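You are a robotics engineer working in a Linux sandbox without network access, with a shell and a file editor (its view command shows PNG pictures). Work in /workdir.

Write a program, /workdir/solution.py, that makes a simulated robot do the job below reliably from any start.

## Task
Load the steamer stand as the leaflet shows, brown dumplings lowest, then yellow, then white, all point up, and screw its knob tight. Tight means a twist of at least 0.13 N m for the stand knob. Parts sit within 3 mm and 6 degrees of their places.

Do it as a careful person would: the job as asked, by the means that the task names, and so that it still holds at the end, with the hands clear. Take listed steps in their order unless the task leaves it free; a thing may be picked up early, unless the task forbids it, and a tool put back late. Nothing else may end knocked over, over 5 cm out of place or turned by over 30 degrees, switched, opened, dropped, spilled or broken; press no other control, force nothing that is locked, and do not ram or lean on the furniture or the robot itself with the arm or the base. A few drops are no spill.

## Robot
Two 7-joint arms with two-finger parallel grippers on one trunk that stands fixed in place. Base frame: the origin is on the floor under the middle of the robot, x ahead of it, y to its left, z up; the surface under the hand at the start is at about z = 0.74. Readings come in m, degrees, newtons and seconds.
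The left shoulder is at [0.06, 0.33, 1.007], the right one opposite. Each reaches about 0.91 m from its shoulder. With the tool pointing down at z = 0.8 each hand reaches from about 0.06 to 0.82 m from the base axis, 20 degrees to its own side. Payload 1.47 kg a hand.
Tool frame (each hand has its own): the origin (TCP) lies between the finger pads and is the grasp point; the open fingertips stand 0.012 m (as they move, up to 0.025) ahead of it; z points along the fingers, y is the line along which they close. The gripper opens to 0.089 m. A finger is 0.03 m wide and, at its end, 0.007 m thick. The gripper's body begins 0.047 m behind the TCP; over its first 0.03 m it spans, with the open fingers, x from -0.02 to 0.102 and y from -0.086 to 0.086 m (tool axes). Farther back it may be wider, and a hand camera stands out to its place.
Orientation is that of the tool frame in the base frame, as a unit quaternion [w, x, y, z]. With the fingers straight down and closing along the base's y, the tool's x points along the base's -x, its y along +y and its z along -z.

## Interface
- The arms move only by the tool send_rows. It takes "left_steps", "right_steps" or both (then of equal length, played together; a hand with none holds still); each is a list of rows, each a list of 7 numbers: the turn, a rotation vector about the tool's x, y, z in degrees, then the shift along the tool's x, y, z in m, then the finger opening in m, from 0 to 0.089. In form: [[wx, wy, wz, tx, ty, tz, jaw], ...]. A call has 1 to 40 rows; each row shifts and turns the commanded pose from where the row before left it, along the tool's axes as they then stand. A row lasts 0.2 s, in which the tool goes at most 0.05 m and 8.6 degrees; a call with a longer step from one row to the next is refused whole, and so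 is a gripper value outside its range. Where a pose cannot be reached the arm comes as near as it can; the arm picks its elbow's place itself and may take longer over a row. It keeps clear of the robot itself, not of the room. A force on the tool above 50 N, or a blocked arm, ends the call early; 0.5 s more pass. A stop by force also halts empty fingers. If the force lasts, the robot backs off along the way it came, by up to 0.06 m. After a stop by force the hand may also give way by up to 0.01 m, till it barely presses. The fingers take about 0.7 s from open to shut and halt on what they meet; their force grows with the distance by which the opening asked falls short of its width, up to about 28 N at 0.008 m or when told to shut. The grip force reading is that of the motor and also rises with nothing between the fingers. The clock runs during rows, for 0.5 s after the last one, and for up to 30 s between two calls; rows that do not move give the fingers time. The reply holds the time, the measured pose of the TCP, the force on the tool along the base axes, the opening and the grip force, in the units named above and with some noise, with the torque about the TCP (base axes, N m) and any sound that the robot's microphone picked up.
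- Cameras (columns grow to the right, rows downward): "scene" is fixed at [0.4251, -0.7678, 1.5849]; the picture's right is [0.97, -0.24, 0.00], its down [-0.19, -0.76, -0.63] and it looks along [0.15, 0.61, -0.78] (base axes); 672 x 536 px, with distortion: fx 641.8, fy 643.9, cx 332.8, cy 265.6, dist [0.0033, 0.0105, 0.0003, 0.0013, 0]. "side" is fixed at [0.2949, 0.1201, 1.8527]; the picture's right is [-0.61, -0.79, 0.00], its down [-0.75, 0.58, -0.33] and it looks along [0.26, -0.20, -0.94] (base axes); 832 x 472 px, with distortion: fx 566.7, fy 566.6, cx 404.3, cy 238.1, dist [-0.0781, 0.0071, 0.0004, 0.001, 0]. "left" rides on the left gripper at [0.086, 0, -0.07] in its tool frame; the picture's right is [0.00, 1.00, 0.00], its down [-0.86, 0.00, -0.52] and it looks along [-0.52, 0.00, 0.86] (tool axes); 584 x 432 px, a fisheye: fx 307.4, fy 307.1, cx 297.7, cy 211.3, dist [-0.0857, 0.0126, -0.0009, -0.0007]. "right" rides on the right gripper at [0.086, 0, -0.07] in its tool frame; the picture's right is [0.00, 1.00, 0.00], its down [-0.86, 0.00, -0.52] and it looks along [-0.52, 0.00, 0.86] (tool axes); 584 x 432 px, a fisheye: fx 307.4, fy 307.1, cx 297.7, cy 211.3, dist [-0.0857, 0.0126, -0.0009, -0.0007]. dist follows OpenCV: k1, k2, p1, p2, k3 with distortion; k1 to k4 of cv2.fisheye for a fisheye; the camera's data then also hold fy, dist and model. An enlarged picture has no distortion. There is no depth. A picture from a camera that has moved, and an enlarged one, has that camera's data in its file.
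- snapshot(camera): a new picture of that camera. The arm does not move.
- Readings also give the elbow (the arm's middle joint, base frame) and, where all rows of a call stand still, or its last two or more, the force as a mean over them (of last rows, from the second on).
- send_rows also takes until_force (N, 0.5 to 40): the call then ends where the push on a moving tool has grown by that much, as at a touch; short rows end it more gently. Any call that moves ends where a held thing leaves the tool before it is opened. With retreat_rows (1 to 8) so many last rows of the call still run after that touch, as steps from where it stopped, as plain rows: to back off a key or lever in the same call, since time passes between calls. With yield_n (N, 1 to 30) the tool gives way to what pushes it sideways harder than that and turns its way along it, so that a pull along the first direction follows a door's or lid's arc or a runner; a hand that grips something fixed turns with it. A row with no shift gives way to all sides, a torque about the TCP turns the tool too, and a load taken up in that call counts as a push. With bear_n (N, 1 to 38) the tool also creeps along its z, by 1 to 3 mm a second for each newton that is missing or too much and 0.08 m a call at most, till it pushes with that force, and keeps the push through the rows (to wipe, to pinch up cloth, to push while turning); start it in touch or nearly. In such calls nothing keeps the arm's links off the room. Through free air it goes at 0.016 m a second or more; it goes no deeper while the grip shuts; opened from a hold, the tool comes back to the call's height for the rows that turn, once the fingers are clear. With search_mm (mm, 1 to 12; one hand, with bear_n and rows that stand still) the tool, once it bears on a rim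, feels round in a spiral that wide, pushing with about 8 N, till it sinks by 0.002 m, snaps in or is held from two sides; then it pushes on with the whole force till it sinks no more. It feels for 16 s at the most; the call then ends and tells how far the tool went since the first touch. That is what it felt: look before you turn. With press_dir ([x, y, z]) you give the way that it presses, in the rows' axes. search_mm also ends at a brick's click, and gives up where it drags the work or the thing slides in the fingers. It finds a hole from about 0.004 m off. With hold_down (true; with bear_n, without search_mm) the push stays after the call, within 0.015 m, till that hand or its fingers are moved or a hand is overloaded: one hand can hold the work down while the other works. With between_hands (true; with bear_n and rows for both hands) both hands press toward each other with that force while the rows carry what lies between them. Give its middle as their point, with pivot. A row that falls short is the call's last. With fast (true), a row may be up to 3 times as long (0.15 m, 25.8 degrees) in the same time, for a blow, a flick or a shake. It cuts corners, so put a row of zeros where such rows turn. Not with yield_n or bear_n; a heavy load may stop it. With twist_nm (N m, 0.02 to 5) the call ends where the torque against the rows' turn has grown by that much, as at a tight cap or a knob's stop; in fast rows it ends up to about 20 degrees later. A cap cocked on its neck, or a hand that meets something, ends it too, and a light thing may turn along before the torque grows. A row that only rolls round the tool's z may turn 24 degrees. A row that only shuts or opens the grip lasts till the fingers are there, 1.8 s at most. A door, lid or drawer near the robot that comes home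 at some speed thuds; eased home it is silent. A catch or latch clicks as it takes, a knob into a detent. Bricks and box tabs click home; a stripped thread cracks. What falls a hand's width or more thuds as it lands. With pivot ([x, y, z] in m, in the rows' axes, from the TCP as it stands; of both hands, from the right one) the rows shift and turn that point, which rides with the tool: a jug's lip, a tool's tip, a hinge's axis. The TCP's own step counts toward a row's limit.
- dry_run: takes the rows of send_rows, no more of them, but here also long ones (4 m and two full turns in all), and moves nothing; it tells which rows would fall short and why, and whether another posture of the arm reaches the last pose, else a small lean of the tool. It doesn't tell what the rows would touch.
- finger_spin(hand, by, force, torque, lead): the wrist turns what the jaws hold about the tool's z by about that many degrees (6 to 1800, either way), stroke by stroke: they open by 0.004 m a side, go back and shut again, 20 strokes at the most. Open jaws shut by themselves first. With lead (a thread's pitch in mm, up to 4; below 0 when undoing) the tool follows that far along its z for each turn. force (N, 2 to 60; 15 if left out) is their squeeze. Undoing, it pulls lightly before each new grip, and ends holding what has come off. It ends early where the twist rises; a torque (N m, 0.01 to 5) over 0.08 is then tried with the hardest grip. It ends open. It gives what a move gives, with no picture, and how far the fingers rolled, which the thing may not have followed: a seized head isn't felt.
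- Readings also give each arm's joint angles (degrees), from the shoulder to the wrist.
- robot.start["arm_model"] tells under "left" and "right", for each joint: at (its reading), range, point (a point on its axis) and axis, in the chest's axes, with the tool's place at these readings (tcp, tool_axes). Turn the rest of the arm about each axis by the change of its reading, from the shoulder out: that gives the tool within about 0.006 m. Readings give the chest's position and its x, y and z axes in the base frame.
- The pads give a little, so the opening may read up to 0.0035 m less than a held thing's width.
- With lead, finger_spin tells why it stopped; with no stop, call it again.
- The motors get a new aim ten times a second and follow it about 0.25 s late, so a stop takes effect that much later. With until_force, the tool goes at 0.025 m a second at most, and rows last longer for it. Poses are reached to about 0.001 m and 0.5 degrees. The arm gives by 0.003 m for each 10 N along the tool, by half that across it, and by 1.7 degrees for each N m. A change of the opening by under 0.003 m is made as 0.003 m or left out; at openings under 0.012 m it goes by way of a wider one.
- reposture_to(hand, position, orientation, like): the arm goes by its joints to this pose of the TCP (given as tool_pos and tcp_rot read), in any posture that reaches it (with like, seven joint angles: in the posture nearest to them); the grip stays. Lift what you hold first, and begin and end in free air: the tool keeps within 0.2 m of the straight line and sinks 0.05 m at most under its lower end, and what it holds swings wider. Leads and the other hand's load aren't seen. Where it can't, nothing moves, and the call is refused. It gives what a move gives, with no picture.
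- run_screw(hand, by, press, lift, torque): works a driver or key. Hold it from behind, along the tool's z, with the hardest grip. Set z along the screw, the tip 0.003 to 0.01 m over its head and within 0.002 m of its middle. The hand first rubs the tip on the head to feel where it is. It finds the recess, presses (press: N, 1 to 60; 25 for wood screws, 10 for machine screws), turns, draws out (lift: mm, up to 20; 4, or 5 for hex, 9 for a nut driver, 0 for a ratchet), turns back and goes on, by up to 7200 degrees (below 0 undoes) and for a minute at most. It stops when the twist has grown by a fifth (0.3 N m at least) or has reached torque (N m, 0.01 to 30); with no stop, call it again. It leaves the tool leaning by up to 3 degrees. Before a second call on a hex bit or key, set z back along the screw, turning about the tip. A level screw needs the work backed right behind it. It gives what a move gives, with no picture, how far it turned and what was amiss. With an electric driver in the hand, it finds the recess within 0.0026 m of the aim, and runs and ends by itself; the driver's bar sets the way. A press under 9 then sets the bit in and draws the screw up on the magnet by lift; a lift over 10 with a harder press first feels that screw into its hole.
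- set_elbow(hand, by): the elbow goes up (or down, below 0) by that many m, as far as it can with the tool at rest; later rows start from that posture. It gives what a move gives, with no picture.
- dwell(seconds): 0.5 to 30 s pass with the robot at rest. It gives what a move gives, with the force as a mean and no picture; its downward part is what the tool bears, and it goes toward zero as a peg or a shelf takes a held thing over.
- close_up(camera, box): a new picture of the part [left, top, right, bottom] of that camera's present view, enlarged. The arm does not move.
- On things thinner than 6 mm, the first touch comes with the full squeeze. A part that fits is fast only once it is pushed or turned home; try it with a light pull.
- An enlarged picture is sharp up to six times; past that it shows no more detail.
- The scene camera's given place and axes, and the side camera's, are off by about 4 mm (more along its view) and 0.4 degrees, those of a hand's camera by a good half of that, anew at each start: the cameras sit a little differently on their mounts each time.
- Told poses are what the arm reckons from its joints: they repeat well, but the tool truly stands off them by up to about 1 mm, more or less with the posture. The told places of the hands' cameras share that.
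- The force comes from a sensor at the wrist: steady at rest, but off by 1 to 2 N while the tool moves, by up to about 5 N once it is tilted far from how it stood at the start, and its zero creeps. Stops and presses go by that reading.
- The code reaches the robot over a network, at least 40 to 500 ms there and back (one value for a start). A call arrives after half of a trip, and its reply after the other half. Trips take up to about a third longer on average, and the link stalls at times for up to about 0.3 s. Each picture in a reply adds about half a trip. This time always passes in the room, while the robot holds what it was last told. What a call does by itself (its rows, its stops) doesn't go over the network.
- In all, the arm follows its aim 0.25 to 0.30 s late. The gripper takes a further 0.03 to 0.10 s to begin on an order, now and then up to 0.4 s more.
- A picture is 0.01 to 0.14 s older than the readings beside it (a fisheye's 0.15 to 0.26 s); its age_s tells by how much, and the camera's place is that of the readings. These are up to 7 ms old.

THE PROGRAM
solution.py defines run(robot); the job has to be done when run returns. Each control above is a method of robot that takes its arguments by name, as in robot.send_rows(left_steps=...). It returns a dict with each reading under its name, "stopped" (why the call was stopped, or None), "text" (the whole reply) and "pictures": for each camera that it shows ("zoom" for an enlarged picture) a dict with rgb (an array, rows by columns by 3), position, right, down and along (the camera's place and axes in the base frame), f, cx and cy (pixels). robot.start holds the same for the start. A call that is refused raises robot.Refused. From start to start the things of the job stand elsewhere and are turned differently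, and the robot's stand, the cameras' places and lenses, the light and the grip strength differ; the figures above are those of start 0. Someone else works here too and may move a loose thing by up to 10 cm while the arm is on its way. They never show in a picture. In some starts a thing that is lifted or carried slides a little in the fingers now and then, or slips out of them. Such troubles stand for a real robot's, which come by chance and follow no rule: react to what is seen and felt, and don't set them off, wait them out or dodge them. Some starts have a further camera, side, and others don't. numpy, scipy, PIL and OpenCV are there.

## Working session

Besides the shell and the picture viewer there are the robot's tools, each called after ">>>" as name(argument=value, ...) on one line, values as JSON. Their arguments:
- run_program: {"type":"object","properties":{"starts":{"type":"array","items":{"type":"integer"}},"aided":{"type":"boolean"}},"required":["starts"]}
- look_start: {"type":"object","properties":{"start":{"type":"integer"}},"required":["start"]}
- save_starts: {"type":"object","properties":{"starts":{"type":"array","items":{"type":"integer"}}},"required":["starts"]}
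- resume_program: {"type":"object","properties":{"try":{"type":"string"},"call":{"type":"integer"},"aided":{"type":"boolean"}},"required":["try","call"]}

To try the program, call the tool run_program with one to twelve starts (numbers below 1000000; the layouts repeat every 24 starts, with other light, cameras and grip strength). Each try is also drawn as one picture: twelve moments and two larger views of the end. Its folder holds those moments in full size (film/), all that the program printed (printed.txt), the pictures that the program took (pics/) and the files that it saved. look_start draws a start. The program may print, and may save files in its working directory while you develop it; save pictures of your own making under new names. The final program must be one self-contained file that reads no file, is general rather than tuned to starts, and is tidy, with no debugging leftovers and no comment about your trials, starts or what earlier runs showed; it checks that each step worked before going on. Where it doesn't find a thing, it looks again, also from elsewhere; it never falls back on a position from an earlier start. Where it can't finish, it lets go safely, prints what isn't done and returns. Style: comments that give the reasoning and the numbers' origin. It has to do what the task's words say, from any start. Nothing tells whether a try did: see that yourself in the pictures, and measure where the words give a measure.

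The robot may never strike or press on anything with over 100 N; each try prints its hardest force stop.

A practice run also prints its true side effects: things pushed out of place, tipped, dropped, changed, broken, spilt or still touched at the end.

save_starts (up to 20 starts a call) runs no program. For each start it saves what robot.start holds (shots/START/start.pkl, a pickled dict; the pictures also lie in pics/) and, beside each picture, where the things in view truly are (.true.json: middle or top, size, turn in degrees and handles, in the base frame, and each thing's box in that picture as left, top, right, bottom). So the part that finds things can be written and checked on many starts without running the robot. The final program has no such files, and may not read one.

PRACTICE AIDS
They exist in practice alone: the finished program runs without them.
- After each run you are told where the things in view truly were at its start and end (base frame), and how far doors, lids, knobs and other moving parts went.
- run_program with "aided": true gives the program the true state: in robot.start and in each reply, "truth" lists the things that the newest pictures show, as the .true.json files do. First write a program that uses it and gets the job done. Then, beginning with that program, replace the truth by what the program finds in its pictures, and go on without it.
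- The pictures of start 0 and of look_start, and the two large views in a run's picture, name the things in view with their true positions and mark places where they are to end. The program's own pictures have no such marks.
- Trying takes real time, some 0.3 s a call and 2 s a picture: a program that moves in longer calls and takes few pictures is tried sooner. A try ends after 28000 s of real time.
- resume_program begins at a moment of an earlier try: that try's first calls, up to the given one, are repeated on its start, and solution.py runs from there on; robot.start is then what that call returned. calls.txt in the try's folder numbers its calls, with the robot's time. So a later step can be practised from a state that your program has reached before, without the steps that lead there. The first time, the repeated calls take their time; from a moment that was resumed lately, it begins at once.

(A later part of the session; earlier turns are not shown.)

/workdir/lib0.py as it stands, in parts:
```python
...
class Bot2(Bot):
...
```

```bash
cd /workdir; ls; echo ------; cat lib0.py; echo ------; cat exp/e9.py
```

```text
exp
lib0.py
m1.png
m2.png
mont.py
pics
rect.py
runs
shots
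solution.py
start0
t1.py
------
import numpy as np, pickle, time
from PIL import Image
from scipy.spatial.transform import Rotation as Rot
def q2R(q): return Rot.from_quat([q[1],q[2],q[3],q[0]]).as_matrix()
def R2q(R):
    q=Rot.from_matrix(R).as_quat(); return [float(q[3]),float(q[0]),float(q[1]),float(q[2])]
def rz(d): return Rot.from_euler('z',d,degrees=True).as_matrix()
def ry(d): return Rot.from_euler('y',d,degrees=True).as_matrix()
def rx(d): return Rot.from_euler('x',d,degrees=True).as_matrix()
DOWN=np.diag([-1.,1,-1])
def ori(yaw=0,tilt=0):
    # tilt>0: fingers point forward (away from camera side), camera goes down; tilt<0: camera goes up/over
    return rz(yaw)@ry(-tilt)@DOWN
class Bot:
    def __init__(s,robot):
        s.r=robot; s.last=robot.start; s.n=0; s.P0={c:robot.start['pictures'].get(c) or robot.snapshot(camera=c)['pictures'][c] for c in('left','right','scene')}
        s.jaw={h:min(0.089,s.last[h+'_finger_gap']) for h in('left','right')}
    def pose(s,h): return np.array(s.last[h+'_tool_pos']),q2R(s.last[h+'_tcp_rot'])
    def rows(s,h,way,jaw=None,step=0.04,turn=8):
        p,R=s.pose(h); rows=[]
        if jaw is not None: s.jaw[h]=jaw
        for p1,R1 in way:
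            p1=np.array(p1,float); R1=R if R1 is None else R1
            w=Rot.from_matrix(R.T@R1).as_rotvec()
            n=int(max(1,np.ceil(np.linalg.norm(p1-p)/step),np.ceil(np.degrees(np.linalg.norm(w))/turn)))
            d=(p1-p)/n; dR=Rot.from_rotvec(w/n).as_matrix()
            for i in range(n):
                rows.append([*map(float,np.degrees(w/n)),*map(float,R.T@d),float(s.jaw[h])]); R=R@dR
            p=p1
        return rows
    def send(s,h,rows,**kw):
        for i in range(0,len(rows),40):
            s.last=s.r.send_rows(**{h+'_steps':rows[i:i+40]},**kw)
            if s.last['stopped']: print('STOP',s.last['stopped']); break
        return s.last
    def go(s,h,p,R=None,jaw=None,step=0.04,turn=8,**kw):
        r=s.send(h,s.rows(h,[(p,R)],jaw,step,turn),**kw)
        pp,RR=s.pose(h)
        print('go',h,np.round(p,4),'err mm',np.round((pp-p)*1e3,1),'deg',None if R is None else np.round(np.degrees(Rot.from_matrix(RR@R.T).as_rotvec()),2),'F',r[h+'_wrist_force'],'gap',r[h+'_finger_gap'],r[h+'_finger_force'],'q',r[h+'_joint angles'],list(r.get('pictures',{})))
        return r
    def grip(s,h,w,n=1):
        s.jaw[h]=w; r=s.send(h,[[0,0,0,0,0,0,w]]*n)
        print('grip',h,w,r[h+'_finger_gap'],r[h+'_finger_force'],r[h+'_wrist_force']); return r
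    def save(s,pic,name):
        Image.fromarray(pic['rgb']).save(name+'.png'); pickle.dump({**{k:v for k,v in pic.items()},'read':{k:v for k,v in s.last.items() if k not in('pictures','text')}},open(name+'.pkl','wb'))
    def snap(s,cam,name):
        r=s.r.snapshot(camera=cam); pic=r['pictures'][cam]; s.save(pic,name); return pic
    def zoom(s,cam,box,name):
        r=s.r.close_up(camera=cam,box=[int(round(b)) for b in box]); pic=r['pictures']['zoom']; s.save(pic,name); return pic
    def cam(s,h):
        pic=dict(s.P0[h]); p,R=s.pose(h)
        pic['position']=p+R@np.array([0.086,0,-0.07]); pic['right']=R@[0,1.,0]; pic['down']=R@[-.8555,0,-.5178]; pic['along']=R@[-.5178,0,.8555]
        return pic
    def zoom_at(s,cam,P,half,name):
        pic=s.cam(cam) if cam in('left','right') else s.P0[cam]
        u,v=proj(pic,P); H,W=pic['rgb'].shape[:2]
        return s.zoom(cam,[max(0,u-half),max(0,v-half*H/W),min(W,u+half),min(H,v+half*H/W)],name)
def proj(pic,P):
    d=np.asarray(P,float)-pic['position']; x=d@pic['right']; y=d@pic['down']; z=d@pic['along']
    m=pic.get('model')
    if m=='fisheye':
        r=np.hypot(x,y); t=np.arctan2(r,z); k=pic['dist']; td=t*(1+k[0]*t**2+k[1]*t**4+k[2]*t**6+k[3]*t**8); a=x/np.maximum(r,1e-12)*td; b=y/np.maximum(r,1e-12)*td
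    else:
        a=x/z;b=y/z
        if m=='radial':
            k=pic['dist']; r2=a*a+b*b; g=1+k[0]*r2+k[1]*r2*r2+k[4]*r2**3
            a,b=a*g+2*k[2]*a*b+k[3]*(r2+2*a*a),b*g+k[2]*(r2+2*b*b)+2*k[3]*a*b
    return np.stack([pic['f']*a+pic['cx'],pic.get('fy',pic['f'])*b+pic['cy']],-1)
def things(r,name): return [t for t in r.get('truth',[]) if name in t['name']]
class Kin:
    def __init__(s,start,h):
        m=start['arm_model'][h]; s.at=np.array(m['at']); s.rng=np.array(m['range']); C=np.array(start['chest position'])
        s.pt=np.array(m['point'])+C; s.ax=np.array(m['axis']); s.ax/=np.linalg.norm(s.ax,axis=1)[:,None]
        s.p0=np.array(m['tcp'])+C; s.R0=np.array(m['tool_axes']).T
    def fk(s,q):
        R=np.eye(3); t=np.zeros(3); P=[];A=[]
        Rs=Rot.from_rotvec(s.ax*np.radians(q-s.at)[:,None]).as_matrix()
        for i in range(7):
            P.append(R@s.pt[i]+t); A.append(R@s.ax[i])
            t=t+R@(s.pt[i]-Rs[i]@s.pt[i]); R=R@Rs[i]
        return R@s.p0+t,R@s.R0,np.array(P),np.array(A)
    def ik(s,p,R,q0):
        q=np.array(q0,float)
        for it in range(100):
            pp,RR,P,A=s.fk(q); e=np.r_[p-pp,0.3*Rot.from_matrix(R@RR.T).as_rotvec()]
            if np.linalg.norm(e)<1e-4: return q
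            J=np.vstack([np.cross(A,pp-P).T,0.3*A.T])
            dq=np.degrees(J.T@np.linalg.solve(J@J.T+1e-4*np.eye(6),e)); dq*=min(1,15/np.abs(dq).max())
            q=np.clip(q+dq,s.rng[:,0]+3,s.rng[:,1]-3)
        return None
def rep(b,h,p,R,like):
    b.last=b.r.reposture_to(hand=h,position=list(map(float,p)),orientation=R2q(R),like=list(map(float,like)))
    print('rep',h,b.last['stopped'],b.last[h+'_tool_pos'],b.last[h+'_joint angles'],b.last['time_s'])
def top(psi,th=45): return ori(psi+180,-th)
def ztip(g): return 0.012-0.04204+np.sqrt(.055**2-((g-.018)/2)**2)
def tcp_for(P,R,g,c=0.0):
    "P: point on the part's axis at the level of the pad's low corner; c: corner ahead of axis"
    f=R[:,2].copy(); f[2]=0; f/=np.linalg.norm(f)
    return np.asarray(P)+c*f-R@np.array([-0.015,0,ztip(g)])
U=np.array([0,0,1.])
def hdir(a): return np.array([np.cos(np.radians(a)),np.sin(np.radians(a)),0])
class Bot2(Bot):
    def __init__(s,robot):
        super().__init__(robot); s.cmd={h:Bot.pose(s,h) for h in('left','right')}
    def meas(s,h): return Bot.pose(s,h)
    def rows2(s,h,way,jaw,step,turn):
        s.pose=lambda h:s.cmd[h]; r=s.rows(h,way,jaw,step,turn); del s.pose; return r
    def go(s,h,p,R=None,jaw=None,step=0.04,turn=8,quiet=False,**kw):
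        R=s.cmd[h][1] if R is None else R; p=np.array(p,float)
        r=s.send(h,s.rows2(h,[(p,R)],jaw,step,turn),**kw); pp,RR=s.meas(h)
        s.cmd[h]=(p,R)
        if r['stopped']: s.cmd[h]=(pp,R)
        if np.linalg.norm(pp-p)>0.004 and not r['stopped']: print('SHORT',r['text'][-400:]); s.cmd[h]=(pp,RR)
        if not quiet: print('go',h[0],np.round(p,4),'e',np.round((pp-p)*1e3,1),np.round(np.degrees(Rot.from_matrix(RR@R.T).as_rotvec()),1),'F',r[h+'_wrist_force'],'g',r[h+'_finger_gap'],r[h+'_finger_force'],'q',[int(x) for x in r[h+'_joint angles']])
        return r
    def fine(s,h,p,R=None,**kw):
        s.go(h,p,R,**kw)
        for i in range(3):
            e=p-s.meas(h)[0]
            if np.linalg.norm(e)<0.0003: break
            s.go(h,s.cmd[h][0]+e,quiet=True); print('   fine',np.round((s.meas(h)[0]-p)*1e3,1))
    def rep(s,h,p,R,like):
        rep(s,h,p,R,like); s.cmd[h]=(np.array(p),R)
------
def run(robot):
    b=Bot2(robot); h='right'
    def show(tag):
        r=b.last; print(tag,r['time_s'],r['stopped'] and r['stopped'][:50],r[h+'_tool_pos'],'F',r[h+'_wrist_force'],'M',r[h+'_wrist_torque'],r[h+'_finger_gap'],'j7',r[h+'_joint angles'][6])
    def tr(): print([(t['name'],t['centre'],t['yaw'],t['tilt']) for t in robot.snapshot(camera='right')['truth'] if 'stand' in t['name']])
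    def rows(rr,**kw): b.last=robot.send_rows(right_steps=rr,**kw)
    Z=[[0,0,0,0,0,0,0]]
    show('0')
    for dz in (0.003,0.004):
        rows([[0,0,0,0,0,dz/2,0]]*2); show('press')
        for i in range(4):
            rows([[0,0,1,0,0,0,0]]*2+Z*2); show('  turn')
        tr()
    rows([[0,0,0,0,0,0.002,0]]*2); show('press')
    for i in range(14):
        rows([[0,0,-0.5,0,0,0,0]]+Z); show('  undo')
    tr()
```

```bash
cd /workdir; cat exp/e5.py; echo -------; cat exp/e8.py; echo ------; cat rect.py; cat mont.py
```

```text
def run(robot):
    b=Bot2(robot); T=robot.start
    st=np.array(things(T,'stand')[0]['centre']); st[2]=0.74
    b.rep('right',[0.55,-0.33,1.0],top(0),[0,-10,0,150,0,-10,0])
    b.rep('left',[0.55,0.33,1.0],top(0),[0,-10,0,150,0,-10,0])
    b.snap('right','s0'); b.snap('left','s1')
    tip=st+0.159*U
    az=lambda P,y: np.degrees(np.arctan2(P[1]-y,P[0]-0.06))
    phR=az(st,-0.33); phL=az(st,0.33)
    near=phR+180
    plates=things(T,'plate'); sleeves=things(T,'sleeve')
    def thread(h,R,below,zseat,name):
        hov=tcp_for(tip+(below+0.005)*U,R,0.016)
        b.go(h,hov+0.02*U,R,quiet=True); b.fine(h,hov,R,step=0.01)
        b.zoom_at(h,tip,160,name+'_w'); b.zoom_at(h,tip,48,name+'_b')
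        end=tcp_for(np.r_[st[:2],zseat+below],R,0.016)
        r=b.go(h,b.cmd[h][0]+(end[2]-0.004-hov[2])*U,R,step=0.005,until_force=3); print('seat err',b.meas(h)[0]-end)
        b.grip(h,0.026); p=b.cmd[h][0]
        b.go(h,p-0.03*R[:,2]+0.01*U,quiet=True); b.go(h,np.r_[(p-0.06*R[:,2])[:2],0.97],quiet=True)
    for lv,col in enumerate(['brown','yellow','white']):
        t=plates[lv]; cup=t['yaw']+90
        d=(near-cup+60)%120-60
        R1=top(phL/2-d/2); R2=top(phL/2+d/2); print('plate',d)
        P=np.r_[t['centre'][:2],0.758]; p=tcp_for(P,R1,0.016)
        b.go('left',tcp_for(tip+0.018*U,R2,0.016)+0.02*U,R2,jaw=0.05,quiet=True);b.fine('left',tcp_for(tip+0.018*U,R2,0.016),R2); b.zoom_at('left',tip,48,f'tip{lv}')
        b.go('left',p+0.19*U,R1,quiet=True);b.go('left',p+0.07*U,R1,jaw=0.08); b.zoom_at('left',P,140,f'p{lv}')
        b.go('left',p+0.01*U,R1,jaw=0.03,quiet=True); b.fine('left',p,R1,step=0.01)
        b.grip('left',0.0); b.go('left',p+0.02*U,step=0.01,quiet=True); b.go('left',p+0.19*U,quiet=True)
        thread('left',R2,0.014,0.754+0.044*lv,f'p{lv}')
        b.go('left',[0.5,0.3,1.0],top(0),quiet=True)
        face=0.766+0.044*lv
        for i,(t,ca,ps) in enumerate(zip(things(T,col),[near+120,near-120,near],[phR+55,phR-55,phR])):
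            if i<2: ca=phR+(-60 if i==0 else 60)
            P=np.array(t['centre']); P[2]=t['foot_top_z'][0]+0.004
            R=top(az(P,-0.33)+(25 if P[0]<0.55 else 0)); p=tcp_for(P,R,0.029,-0.002)
            b.go('right',np.r_[p[:2],0.95],R,jaw=0.06,quiet=True); b.go('right',p+0.045*U,R); b.zoom_at('right',P+0.01*U,110,f'd{lv}{i}_a')
            b.go('right',p+0.005*U,R,jaw=0.044,quiet=True); b.fine('right',p,R,step=0.005)
            b.grip('right',0.027); b.go('right',p+0.02*U,step=0.01,quiet=True); b.go('right',np.r_[p[:2],0.95],quiet=True)
            R=top(ps); C=st+0.0375*hdir(ca); C[2]=face+0.001; p=tcp_for(C,R,0.029,-0.002)
            b.go('right',np.r_[p[:2],0.95],R); b.go('right',p+0.02*U,R,step=0.02,until_force=4); b.zoom_at('right',C,150,f'd{lv}{i}_h')
            b.fine('right',p,R,step=0.005,until_force=3)
            b.grip('right',0.036); b.go('right',p+0.035*U,step=0.02,quiet=True); b.zoom_at('right',C,150,f'd{lv}{i}_z')
            print('  ->',[(np.round((np.array(x['centre'])-C)*1e3,1),x['tilt']) for x in things(b.r.snapshot(camera='right'),col) if np.linalg.norm(np.array(x['centre'])-C)<0.035])
            b.go('right',np.r_[p[:2],0.95],quiet=True)
        t=sleeves[lv]; P=np.r_[t['centre'][:2],0.744+0.012]; R=top(45); p=tcp_for(P,R,0.016)
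        b.go('right',tcp_for(tip+0.018*U,top(phR),0.016)+0.02*U,top(phR),jaw=0.05,quiet=True);b.fine('right',tcp_for(tip+0.018*U,top(phR),0.016)); b.zoom_at('right',tip,48,f'tipr{lv}'); b.zoom_at('right',np.r_[st[:2],face],100,f'full{lv}')
        b.go('right',np.r_[p[:2],0.95],R,jaw=0.05,quiet=True); b.go('right',p+0.03*U,R); b.zoom_at('right',P+0.01*U,60,f'sl{lv}')
        b.go('right',p+0.005*U,R,jaw=0.03,quiet=True); b.fine('right',p,R,step=0.005)
        b.grip('right',0.0); b.go('right',p+0.02*U,step=0.01,quiet=True); b.go('right',np.r_[p[:2],0.96],quiet=True)
        thread('right',top(phR),0.012,0.776+0.044*lv,f'sl{lv}')
        b.go('right',[0.5,-0.3,1.0],top(0),quiet=True)
    b.go('right',tcp_for([0.645,-0.445,0.80],top(0),0.03),top(0),jaw=0.07); b.zoom_at('right',[0.645,-0.445,0.765],110,'knob')
-------
def run(robot):
    b=Bot2(robot); T=robot.start
    st=np.array([0.645,-0.067,0.74]); tip=st+0.159*U
    def show(h,tag):
        r=b.last; print(tag,r['time_s'],r['stopped'] and r['stopped'][:70],r[h+'_tool_pos'],'F',r[h+'_wrist_force'],'M',r[h+'_wrist_torque'],r[h+'_finger_gap'],r[h+'_finger_force'],'j7',r[h+'_joint angles'][6])
    def tr(): print([(t['name'],t['centre'],t['yaw'],t['tilt']) for t in robot.snapshot(camera='right')['truth'] if 'stand' in t['name']])
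    K=np.array([0.641,-0.452,0.744+0.009]); R=top(0); p=tcp_for(K,R,0.03)
    b.go('right',p+0.01*U,R,jaw=0.046); b.fine('right',p,R); b.grip('right',0.0); b.zoom_at('right',K+0.015*U,60,'k0')
    b.go('right',p+0.02*U,step=0.01); b.go('right',np.r_[p[:2],0.96]); R=top(24)
    hov=tcp_for(tip+0.014*U,R,0.03); b.go('right',hov+0.02*U,R); b.fine('right',hov); b.zoom_at('right',tip,100,'k1')
    b.go('right',hov-0.02*U,step=0.003,until_force=6); show('right','touch'); print('bottom',b.meas('right')[0][2]-hov[2]+0.904); tr()
    b.grip('right',0.044); tr(); b.go('right',hov+0.04*U); b.zoom_at('right',tip,60,'k2'); tr()
    h='right'; R=top(24,0); P=np.r_[st[:2],0.915]
    b.go(h,P+0.05*U,R); b.fine(h,P,R); show(h,'at')
    def roll(deg,dz,rate,**kw):
        n=int(np.ceil(abs(deg)/rate)); b.last=robot.send_rows(**{h+'_steps':[[0,0,deg/n,0,0,dz/n,b.jaw[h]]]*n},**kw)
        p,R=b.cmd[h]; b.cmd[h]=(p+dz*R[:,2],R@rz(deg)) if not b.last['stopped'] else b.meas(h)
    for k in range(12):
        j=b.last[h+'_joint angles'][6]; roll(-150-j,0,24); show(h,'back')
        b.grip(h,0.0); b.go(h,b.cmd[h][0]-0.003*U,quiet=True); show(h,'press')
        j=b.last[h+'_joint angles'][6]; roll(150-j,0.0008,20,twist_nm=0.08); show(h,'turn'); tr()
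        if b.last['stopped']:
            for i in range(5):
                b.go(h,b.cmd[h][0]-(15-b.last[h+'_wrist_force'][2])*0.0003*U,quiet=True); show(h,'press')
                roll(20,0,2,twist_nm=0.06); show(h,'tight'); tr()
                if b.last[h+'_wrist_torque'][2]>0.22: break
            break
        b.go(h,b.cmd[h][0]+0.003*U,quiet=True); b.grip(h,0.042); show(h,'open')
    b.go(h,b.meas(h)[0]+0.003*U,quiet=True); b.grip(h,0.045); show(h,'open'); b.go(h,P+0.05*U); tr()
------
exec(open('/workdir/lib0.py').read())
import cv2
def load(f): return pickle.load(open(f+'.pkl','rb'))
def rect(pic,O,ex,ey,xr,yr,s,grid=10,gain=1.0):
    """plane through O; xr,yr in mm; s px/mm; ey points up in the picture"""
    xs=np.arange(xr[0],xr[1],1/s); ys=np.arange(yr[1],yr[0],-1/s)
    P=np.asarray(O)+xs[None,:,None]*1e-3*np.asarray(ex)+ys[:,None,None]*1e-3*np.asarray(ey)
    uv=proj(pic,P).astype(np.float32); im=cv2.remap(pic['rgb'],uv[...,0],uv[...,1],cv2.INTER_CUBIC)
    im=(255*(im/255.)**(1/gain)).astype(np.uint8)
    if grid:
        o=im.copy()
        for x in np.arange(np.ceil(xr[0]/grid)*grid,xr[1],grid):
            u=int(round((x-xr[0])*s)); cv2.line(o,(u,0),(u,im.shape[0]),(0,255,0),1); cv2.putText(im,'%g'%x,(u+1,10),0,0.33,(255,0,255),1)
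        for y in np.arange(np.ceil(yr[0]/grid)*grid,yr[1],grid):
            v=int(round((yr[1]-y)*s)); cv2.line(o,(0,v),(im.shape[1],v),(0,255,0),1); cv2.putText(im,'%g'%y,(0,v-1),0,0.33,(255,0,255),1)
        im=cv2.addWeighted(im,0.75,o,0.25,0)
    return im
def hcat(ims,out):
    h=max(i.shape[0] for i in ims); Image.fromarray(np.hstack([np.pad(i,((0,h-i.shape[0]),(0,4),(0,0))) for i in ims])).save(out)
def upright(pic,O,xr,yr,s,grid,gain=1.0):
    d=np.asarray(O)-pic['position']; print('elev',np.degrees(np.arctan2(-d[2],np.hypot(*d[:2]))),np.linalg.norm(d)); d[2]=0; d/=np.linalg.norm(d)
    return rect(pic,O,np.cross(d,[0,0,1]),[0,0,1],xr,yr,s,grid,gain)
import sys
from PIL import Image, ImageDraw
def mont(files, out, cols=3, w=640, labels=None):
    ims=[Image.open(f).convert('RGB') if isinstance(f,str) else Image.fromarray(f) for f in files]
    ims=[i.resize((w,int(i.height*w/i.width)),Image.LANCZOS) for i in ims]
    h=max(i.height for i in ims); rows=(len(ims)+cols-1)//cols
    M=Image.new('RGB',(w*cols,h*rows))
    for k,i in enumerate(ims):
        M.paste(i,((k%cols)*w,(k//cols)*h))
        ImageDraw.Draw(M).text(((k%cols)*w+4,(k//cols)*h+4),str(labels[k] if labels else (files[k] if isinstance(files[k],str) else k)),fill=(255,0,255))
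    M.save(out)
if __name__=='__main__':
    mont(sys.argv[4:],sys.argv[1],int(sys.argv[2]),int(sys.argv[3]))
```

>>> resume_program(try="011_start0", call=466, aided=true)

```text
start 0: the program ran to its end; ended at 690 s after 31 calls; force stops 0; side effects: st knob is still touched; picture: runs/012_start0/film.png
truly, at the start (base frame, m): steamer stand middle [0.645, -0.067, 0.819], turned -99.0 degrees; steamer plate middle [0.534, 0.206, 0.755], turned -87.0 degrees; brown dumpling middle [0.496, -0.224, 0.759], turned 87.0 degrees; brown dumpling middle [0.577, -0.298, 0.759], turned 127.0 degrees; brown dumpling middle [0.863, -0.427, 0.755], turned 159.0 degrees; spacer sleeve middle [0.465, -0.446, 0.755], turned 87.0 degrees; steamer plate middle [0.668, 0.293, 0.755], turned -87.0 degrees; yellow dumpling middle [0.581, -0.228, 0.759], turned 96.0 degrees; yellow dumpling middle [0.752, -0.227, 0.755], turned 174.0 degrees; yellow dumpling middle [0.489, -0.364, 0.759], turned 176.0 degrees; spacer sleeve middle [0.531, -0.449, 0.755], turned 87.0 degrees; steamer plate middle [0.676, 0.133, 0.755], turned -87.0 degrees; white dumpling middle [0.65, -0.303, 0.759], turned -157.0 degrees; white dumpling middle [0.492, -0.294, 0.759], turned 145.0 degrees; white dumpling middle [0.574, -0.368, 0.759], turned -175.0 degrees; spacer sleeve middle [0.597, -0.452, 0.755], turned 87.0 degrees
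truly, at the end (base frame, m): steamer stand middle [0.647, -0.066, 0.819], turned -100.0 degrees; steamer plate middle [0.647, -0.066, 0.765], turned -127.0 degrees; brown dumpling middle [0.677, -0.09, 0.772], turned 127.0 degrees; brown dumpling middle [0.652, -0.03, 0.772], turned 92.0 degrees; brown dumpling middle [0.613, -0.081, 0.772], turned -173.0 degrees; steamer plate middle [0.647, -0.066, 0.809], turned -128.0 degrees; yellow dumpling middle [0.676, -0.092, 0.816], turned 164.0 degrees; yellow dumpling middle [0.652, -0.03, 0.816], turned 130.0 degrees; yellow dumpling middle [0.613, -0.081, 0.816], turned 178.0 degrees; steamer plate middle [0.647, -0.066, 0.853], turned -128.0 degrees; white dumpling middle [0.677, -0.091, 0.86], turned -83.0 degrees; white dumpling middle [0.652, -0.03, 0.86], turned 81.0 degrees; white dumpling middle [0.611, -0.082, 0.86], turned -148.0 degrees; spacer sleeve middle [0.647, -0.066, 0.875], turned 68.0 degrees; stand knob middle [0.647, -0.066, 0.9], turned 76.0 degrees; steamer leaflet middle [0.901, -0.115, 0.873], turned -85.0 degrees
.3, -1.0, 4.5] M [-0.04, 0.04, 0.1] 0.0289 j7 34.8
  turn 663.8 None [0.6466, -0.0668, 0.9043] F [-1.2, -1.0, 4.3] M [0.0, 0.04, 0.11] 0.0289 j7 37.0
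[('steamer stand', [0.646, -0.067, 0.819], -100.0, 0), ('stand knob', [0.646, -0.067, 0.9], 78.0, 0)]
press 665.3 None [0.6466, -0.0667, 0.9043] F [-3.1, -2.1, 9.8] M [-0.15, 0.18, 0.07] 0.0289 j7 37.1
  turn 666.8 None [0.6471, -0.0664, 0.9044] F [-3.2, -1.7, 9.3] M [-0.06, -0.06, 0.08] 0.0289 j7 38.8
  turn 668.4 None [0.6471, -0.0664, 0.9044] F [-1.5, -0.1, 8.9] M [-0.21, 0.18, 0.14] 0.0289 j7 40.6
  turn 669.9 None [0.6472, -0.0664, 0.9043] F [-2.6, -0.7, 8.7] M [-0.09, -0.04, 0.12] 0.0289 j7 42.4
  turn 671.5 None [0.6471, -0.0663, 0.9044] F [1.2, 0.6, 8.1] M [-0.12, 0.24, 0.19] 0.0289 j7 44.1
[('steamer stand', [0.646, -0.066, 0.819], -101.0, 0), ('stand knob', [0.646, -0.066, 0.9], 71.0, 0)]
press 673.0 None [0.6472, -0.0663, 0.9043] F [-1.8, -0.7, 13.8] M [-0.28, 0.25, 0.1] 0.0289 j7 44.3
  undo 674.2 None [0.6472, -0.0663, 0.9043] F [-2.6, -1.1, 13.7] M [-0.21, 0.13, 0.02] 0.0289 j7 44.3
  undo 675.3 None [0.6473, -0.0663, 0.9043] F [-2.5, -1.1, 13.7] M [-0.23, 0.13, -0.14] 0.0289 j7 44.0
  undo 676.5 None [0.6473, -0.0663, 0.9043] F [-2.7, -1.2, 13.6] M [-0.25, 0.09, -0.14] 0.0289 j7 43.3
  undo 677.6 None [0.6473, -0.0663, 0.9043] F [-2.7, -1.1, 13.8] M [-0.25, 0.07, -0.13] 0.0289 j7 43.1
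  undo 678.8 None [0.6474, -0.0663, 0.9043] F [-2.7, -1.3, 13.8] M [-0.21, 0.12, -0.11] 0.0289 j7 42.4
  undo 679.9 None [0.6474, -0.0662, 0.9043] F [-2.7, -1.1, 13.8] M [-0.27, 0.1, -0.11] 0.0289 j7 42.2
  undo 681.1 None [0.6475, -0.0662, 0.9044] F [-2.8, -0.9, 13.8] M [-0.28, 0.07, -0.11] 0.0289 j7 41.5
  undo 682.2 None [0.6476, -0.0662, 0.9043] F [-3.2, -1.3, 13.5] M [-0.23, -0.06, -0.13] 0.0289 j7 41.1
  undo 683.4 None [0.6476, -0.0662, 0.9043] F [-2.9, -1.0, 13.8] M [-0.27, 0.09, -0.1] 0.0289 j7 40.8
  undo 684.6 None [0.6476, -0.0662, 0.9043] F [-3.0, -1.3, 13.7] M [-0.24, 0.04, -0.11] 0.0289 j7 40.1
  undo 685.7 None [0.6477, -0.0658, 0.9043] F [-3.8, -1.6, 13.7] M [-0.23, -0.11, -0.11] 0.0293 j7 39.7
  undo 686.9 None [0.6477, -0.0658, 0.9043] F [-2.9, -1.1, 13.6] M [-0.24, 0.07, -0.13] 0.0293 j7 39.3
  undo 688.0 None [0.6477, -0.0658, 0.9043] F [-2.9, -1.4, 13.5] M [-0.2, 0.06, -0.11] 0.0293 j7 38.9
  undo 689.1 None [0.6478, -0.0658, 0.9043] F [-2.7, -1.7, 13.4] M [-0.16, 0.09, -0.08] 0.0293 j7 38.1
[('steamer stand', [0.647, -0.066, 0.819], -100.0, 0), ('stand knob', [0.647, -0.066, 0.9], 76.0, 0)]
```

```bash
cd /workdir; cat runs/012_start0/printed.txt | cut -c1-220; ls runs/012_start0
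```

```text
0 655.5 stopped in row 10 (right hand): the torque grew by [0.6465, -0.0668, 0.9044] F [0.0, 1.3, 0.7] M [-0.05, 0.0, -0.02] 0.0289 j7 29.6
press 657.6 None [0.6465, -0.0668, 0.9044] F [-2.0, -0.8, 4.9] M [-0.04, 0.05, 0.0] 0.0289 j7 29.6
  turn 659.1 None [0.6465, -0.0668, 0.9044] F [-1.6, -0.8, 4.5] M [-0.05, 0.08, 0.11] 0.0289 j7 31.2
  turn 660.7 None [0.6466, -0.0668, 0.9044] F [-1.5, -1.2, 4.3] M [-0.04, 0.04, 0.13] 0.0289 j7 33.1
  turn 662.2 None [0.6466, -0.0668, 0.9043] F [-1.3, -1.0, 4.5] M [-0.04, 0.04, 0.1] 0.0289 j7 34.8
  turn 663.8 None [0.6466, -0.0668, 0.9043] F [-1.2, -1.0, 4.3] M [0.0, 0.04, 0.11] 0.0289 j7 37.0
[('steamer stand', [0.646, -0.067, 0.819], -100.0, 0), ('stand knob', [0.646, -0.067, 0.9], 78.0, 0)]
press 665.3 None [0.6466, -0.0667, 0.9043] F [-3.1, -2.1, 9.8] M [-0.15, 0.18, 0.07] 0.0289 j7 37.1
  turn 666.8 None [0.6471, -0.0664, 0.9044] F [-3.2, -1.7, 9.3] M [-0.06, -0.06, 0.08] 0.0289 j7 38.8
  turn 668.4 None [0.6471, -0.0664, 0.9044] F [-1.5, -0.1, 8.9] M [-0.21, 0.18, 0.14] 0.0289 j7 40.6
  turn 669.9 None [0.6472, -0.0664, 0.9043] F [-2.6, -0.7, 8.7] M [-0.09, -0.04, 0.12] 0.0289 j7 42.4
  turn 671.5 None [0.6471, -0.0663, 0.9044] F [1.2, 0.6, 8.1] M [-0.12, 0.24, 0.19] 0.0289 j7 44.1
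[('steamer stand', [0.646, -0.066, 0.819], -101.0, 0), ('stand knob', [0.646, -0.066, 0.9], 71.0, 0)]
press 673.0 None [0.6472, -0.0663, 0.9043] F [-1.8, -0.7, 13.8] M [-0.28, 0.25, 0.1] 0.0289 j7 44.3
  undo 674.2 None [0.6472, -0.0663, 0.9043] F [-2.6, -1.1, 13.7] M [-0.21, 0.13, 0.02] 0.0289 j7 44.3
  undo 675.3 None [0.6473, -0.0663, 0.9043] F [-2.5, -1.1, 13.7] M [-0.23, 0.13, -0.14] 0.0289 j7 44.0
  undo 676.5 None [0.6473, -0.0663, 0.9043] F [-2.7, -1.2, 13.6] M [-0.25, 0.09, -0.14] 0.0289 j7 43.3
  undo 677.6 None [0.6473, -0.0663, 0.9043] F [-2.7, -1.1, 13.8] M [-0.25, 0.07, -0.13] 0.0289 j7 43.1
  undo 678.8 None [0.6474, -0.0663, 0.9043] F [-2.7, -1.3, 13.8] M [-0.21, 0.12, -0.11] 0.0289 j7 42.4
  undo 679.9 None [0.6474, -0.0662, 0.9043] F [-2.7, -1.1, 13.8] M [-0.27, 0.1, -0.11] 0.0289 j7 42.2
  undo 681.1 None [0.6475, -0.0662, 0.9044] F [-2.8, -0.9, 13.8] M [-0.28, 0.07, -0.11] 0.0289 j7 41.5
  undo 682.2 None [0.6476, -0.0662, 0.9043] F [-3.2, -1.3, 13.5] M [-0.23, -0.06, -0.13] 0.0289 j7 41.1
  undo 683.4 None [0.6476, -0.0662, 0.9043] F [-2.9, -1.0, 13.8] M [-0.27, 0.09, -0.1] 0.0289 j7 40.8
  undo 684.6 None [0.6476, -0.0662, 0.9043] F [-3.0, -1.3, 13.7] M [-0.24, 0.04, -0.11] 0.0289 j7 40.1
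  undo 685.7 None [0.6477, -0.0658, 0.9043] F [-3.8, -1.6, 13.7] M [-0.23, -0.11, -0.11] 0.0293 j7 39.7
  undo 686.9 None [0.6477, -0.0658, 0.9043] F [-2.9, -1.1, 13.6] M [-0.24, 0.07, -0.13] 0.0293 j7 39.3
  undo 688.0 None [0.6477, -0.0658, 0.9043] F [-2.9, -1.4, 13.5] M [-0.2, 0.06, -0.11] 0.0293 j7 38.9
  undo 689.1 None [0.6478, -0.0658, 0.9043] F [-2.7, -1.7, 13.4] M [-0.16, 0.09, -0.08] 0.0293 j7 38.1
[('steamer stand', [0.647, -0.066, 0.819], -100.0, 0), ('stand knob', [0.647, -0.066, 0.9], 76.0, 0)]
calls.txt
film
film.png
pics
printed.txt
solution.py
```

View /workdir/runs/012_start0/film.png

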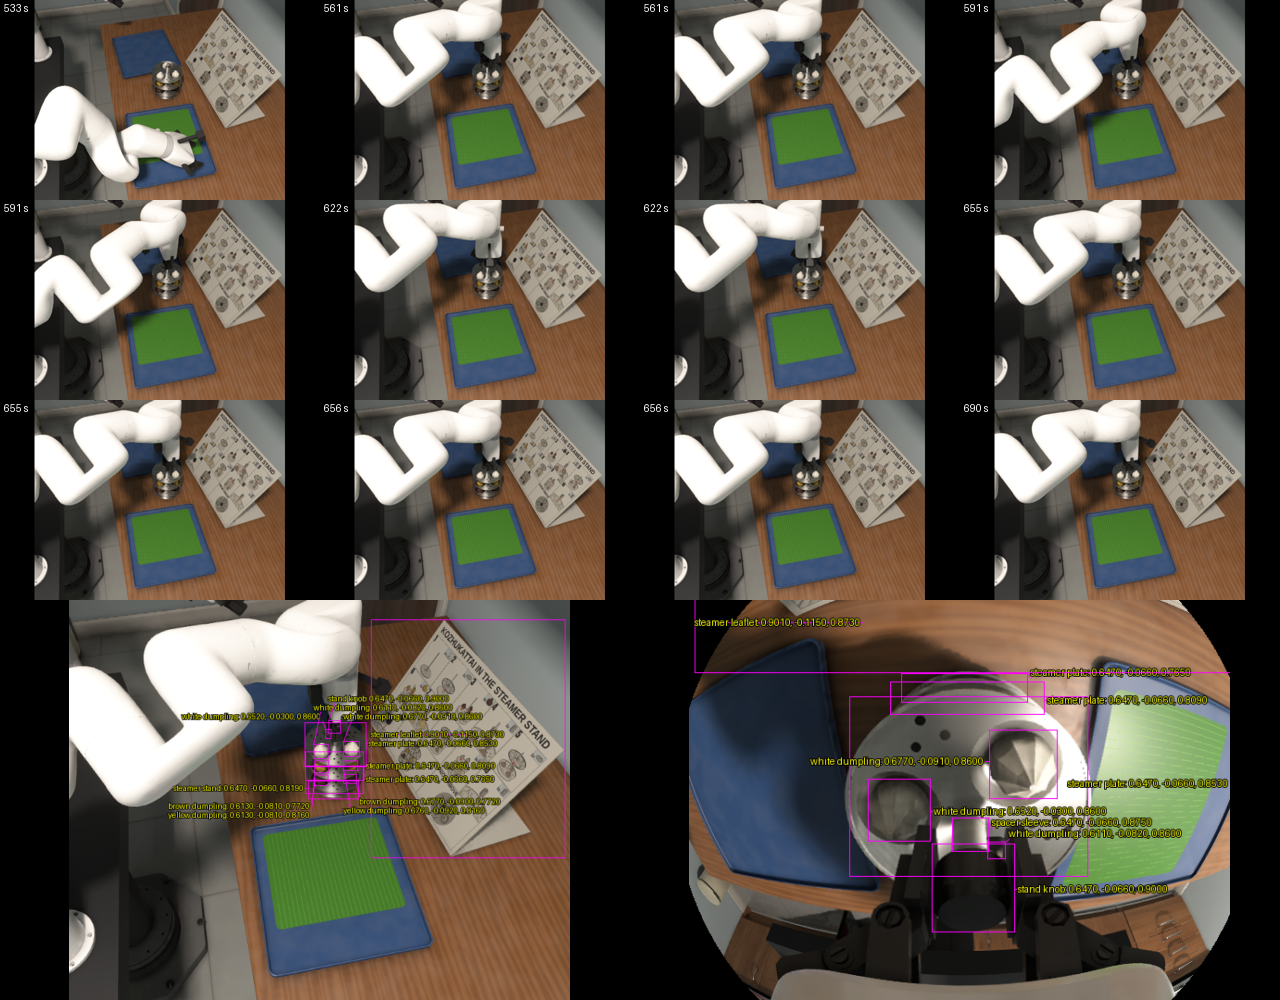

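```bash
cd /workdir; cat > exp/e10.py <<'EOF'
def run(robot):
    b=Bot2(robot); h='right'
    def show(tag):
        r=b.last; t={x['name'][-5:]:x['yaw'] for x in robot.snapshot(camera='right')['truth'] if 'stand' in x['name']}
        print(tag,r['stopped'] and r['stopped'][:50],r[h+'_tool_pos'][2],'F',r[h+'_wrist_force'],'Mz',r[h+'_wrist_torque'][2],'j7',r[h+'_joint angles'][6],list(t.values()),[l for l in r['text'].split('\n') if 'sound' in l or 'hear' in l])
    def rows(rr,**kw): b.last=robot.send_rows(right_steps=rr,**kw)
    Z=[[0,0,0,0,0,0,0]]
    show('0')
    rows([[0,0,0,0,0,0.003,0]]*4); show('press')
    for i in range(24):
        rows([[0,0,2,0,0,0,0]]*2+Z*3); show('t')
    print(b.last['text'])
EOF
cat lib0.py exp/e10.py > solution.py
```

```text
(no output)
```

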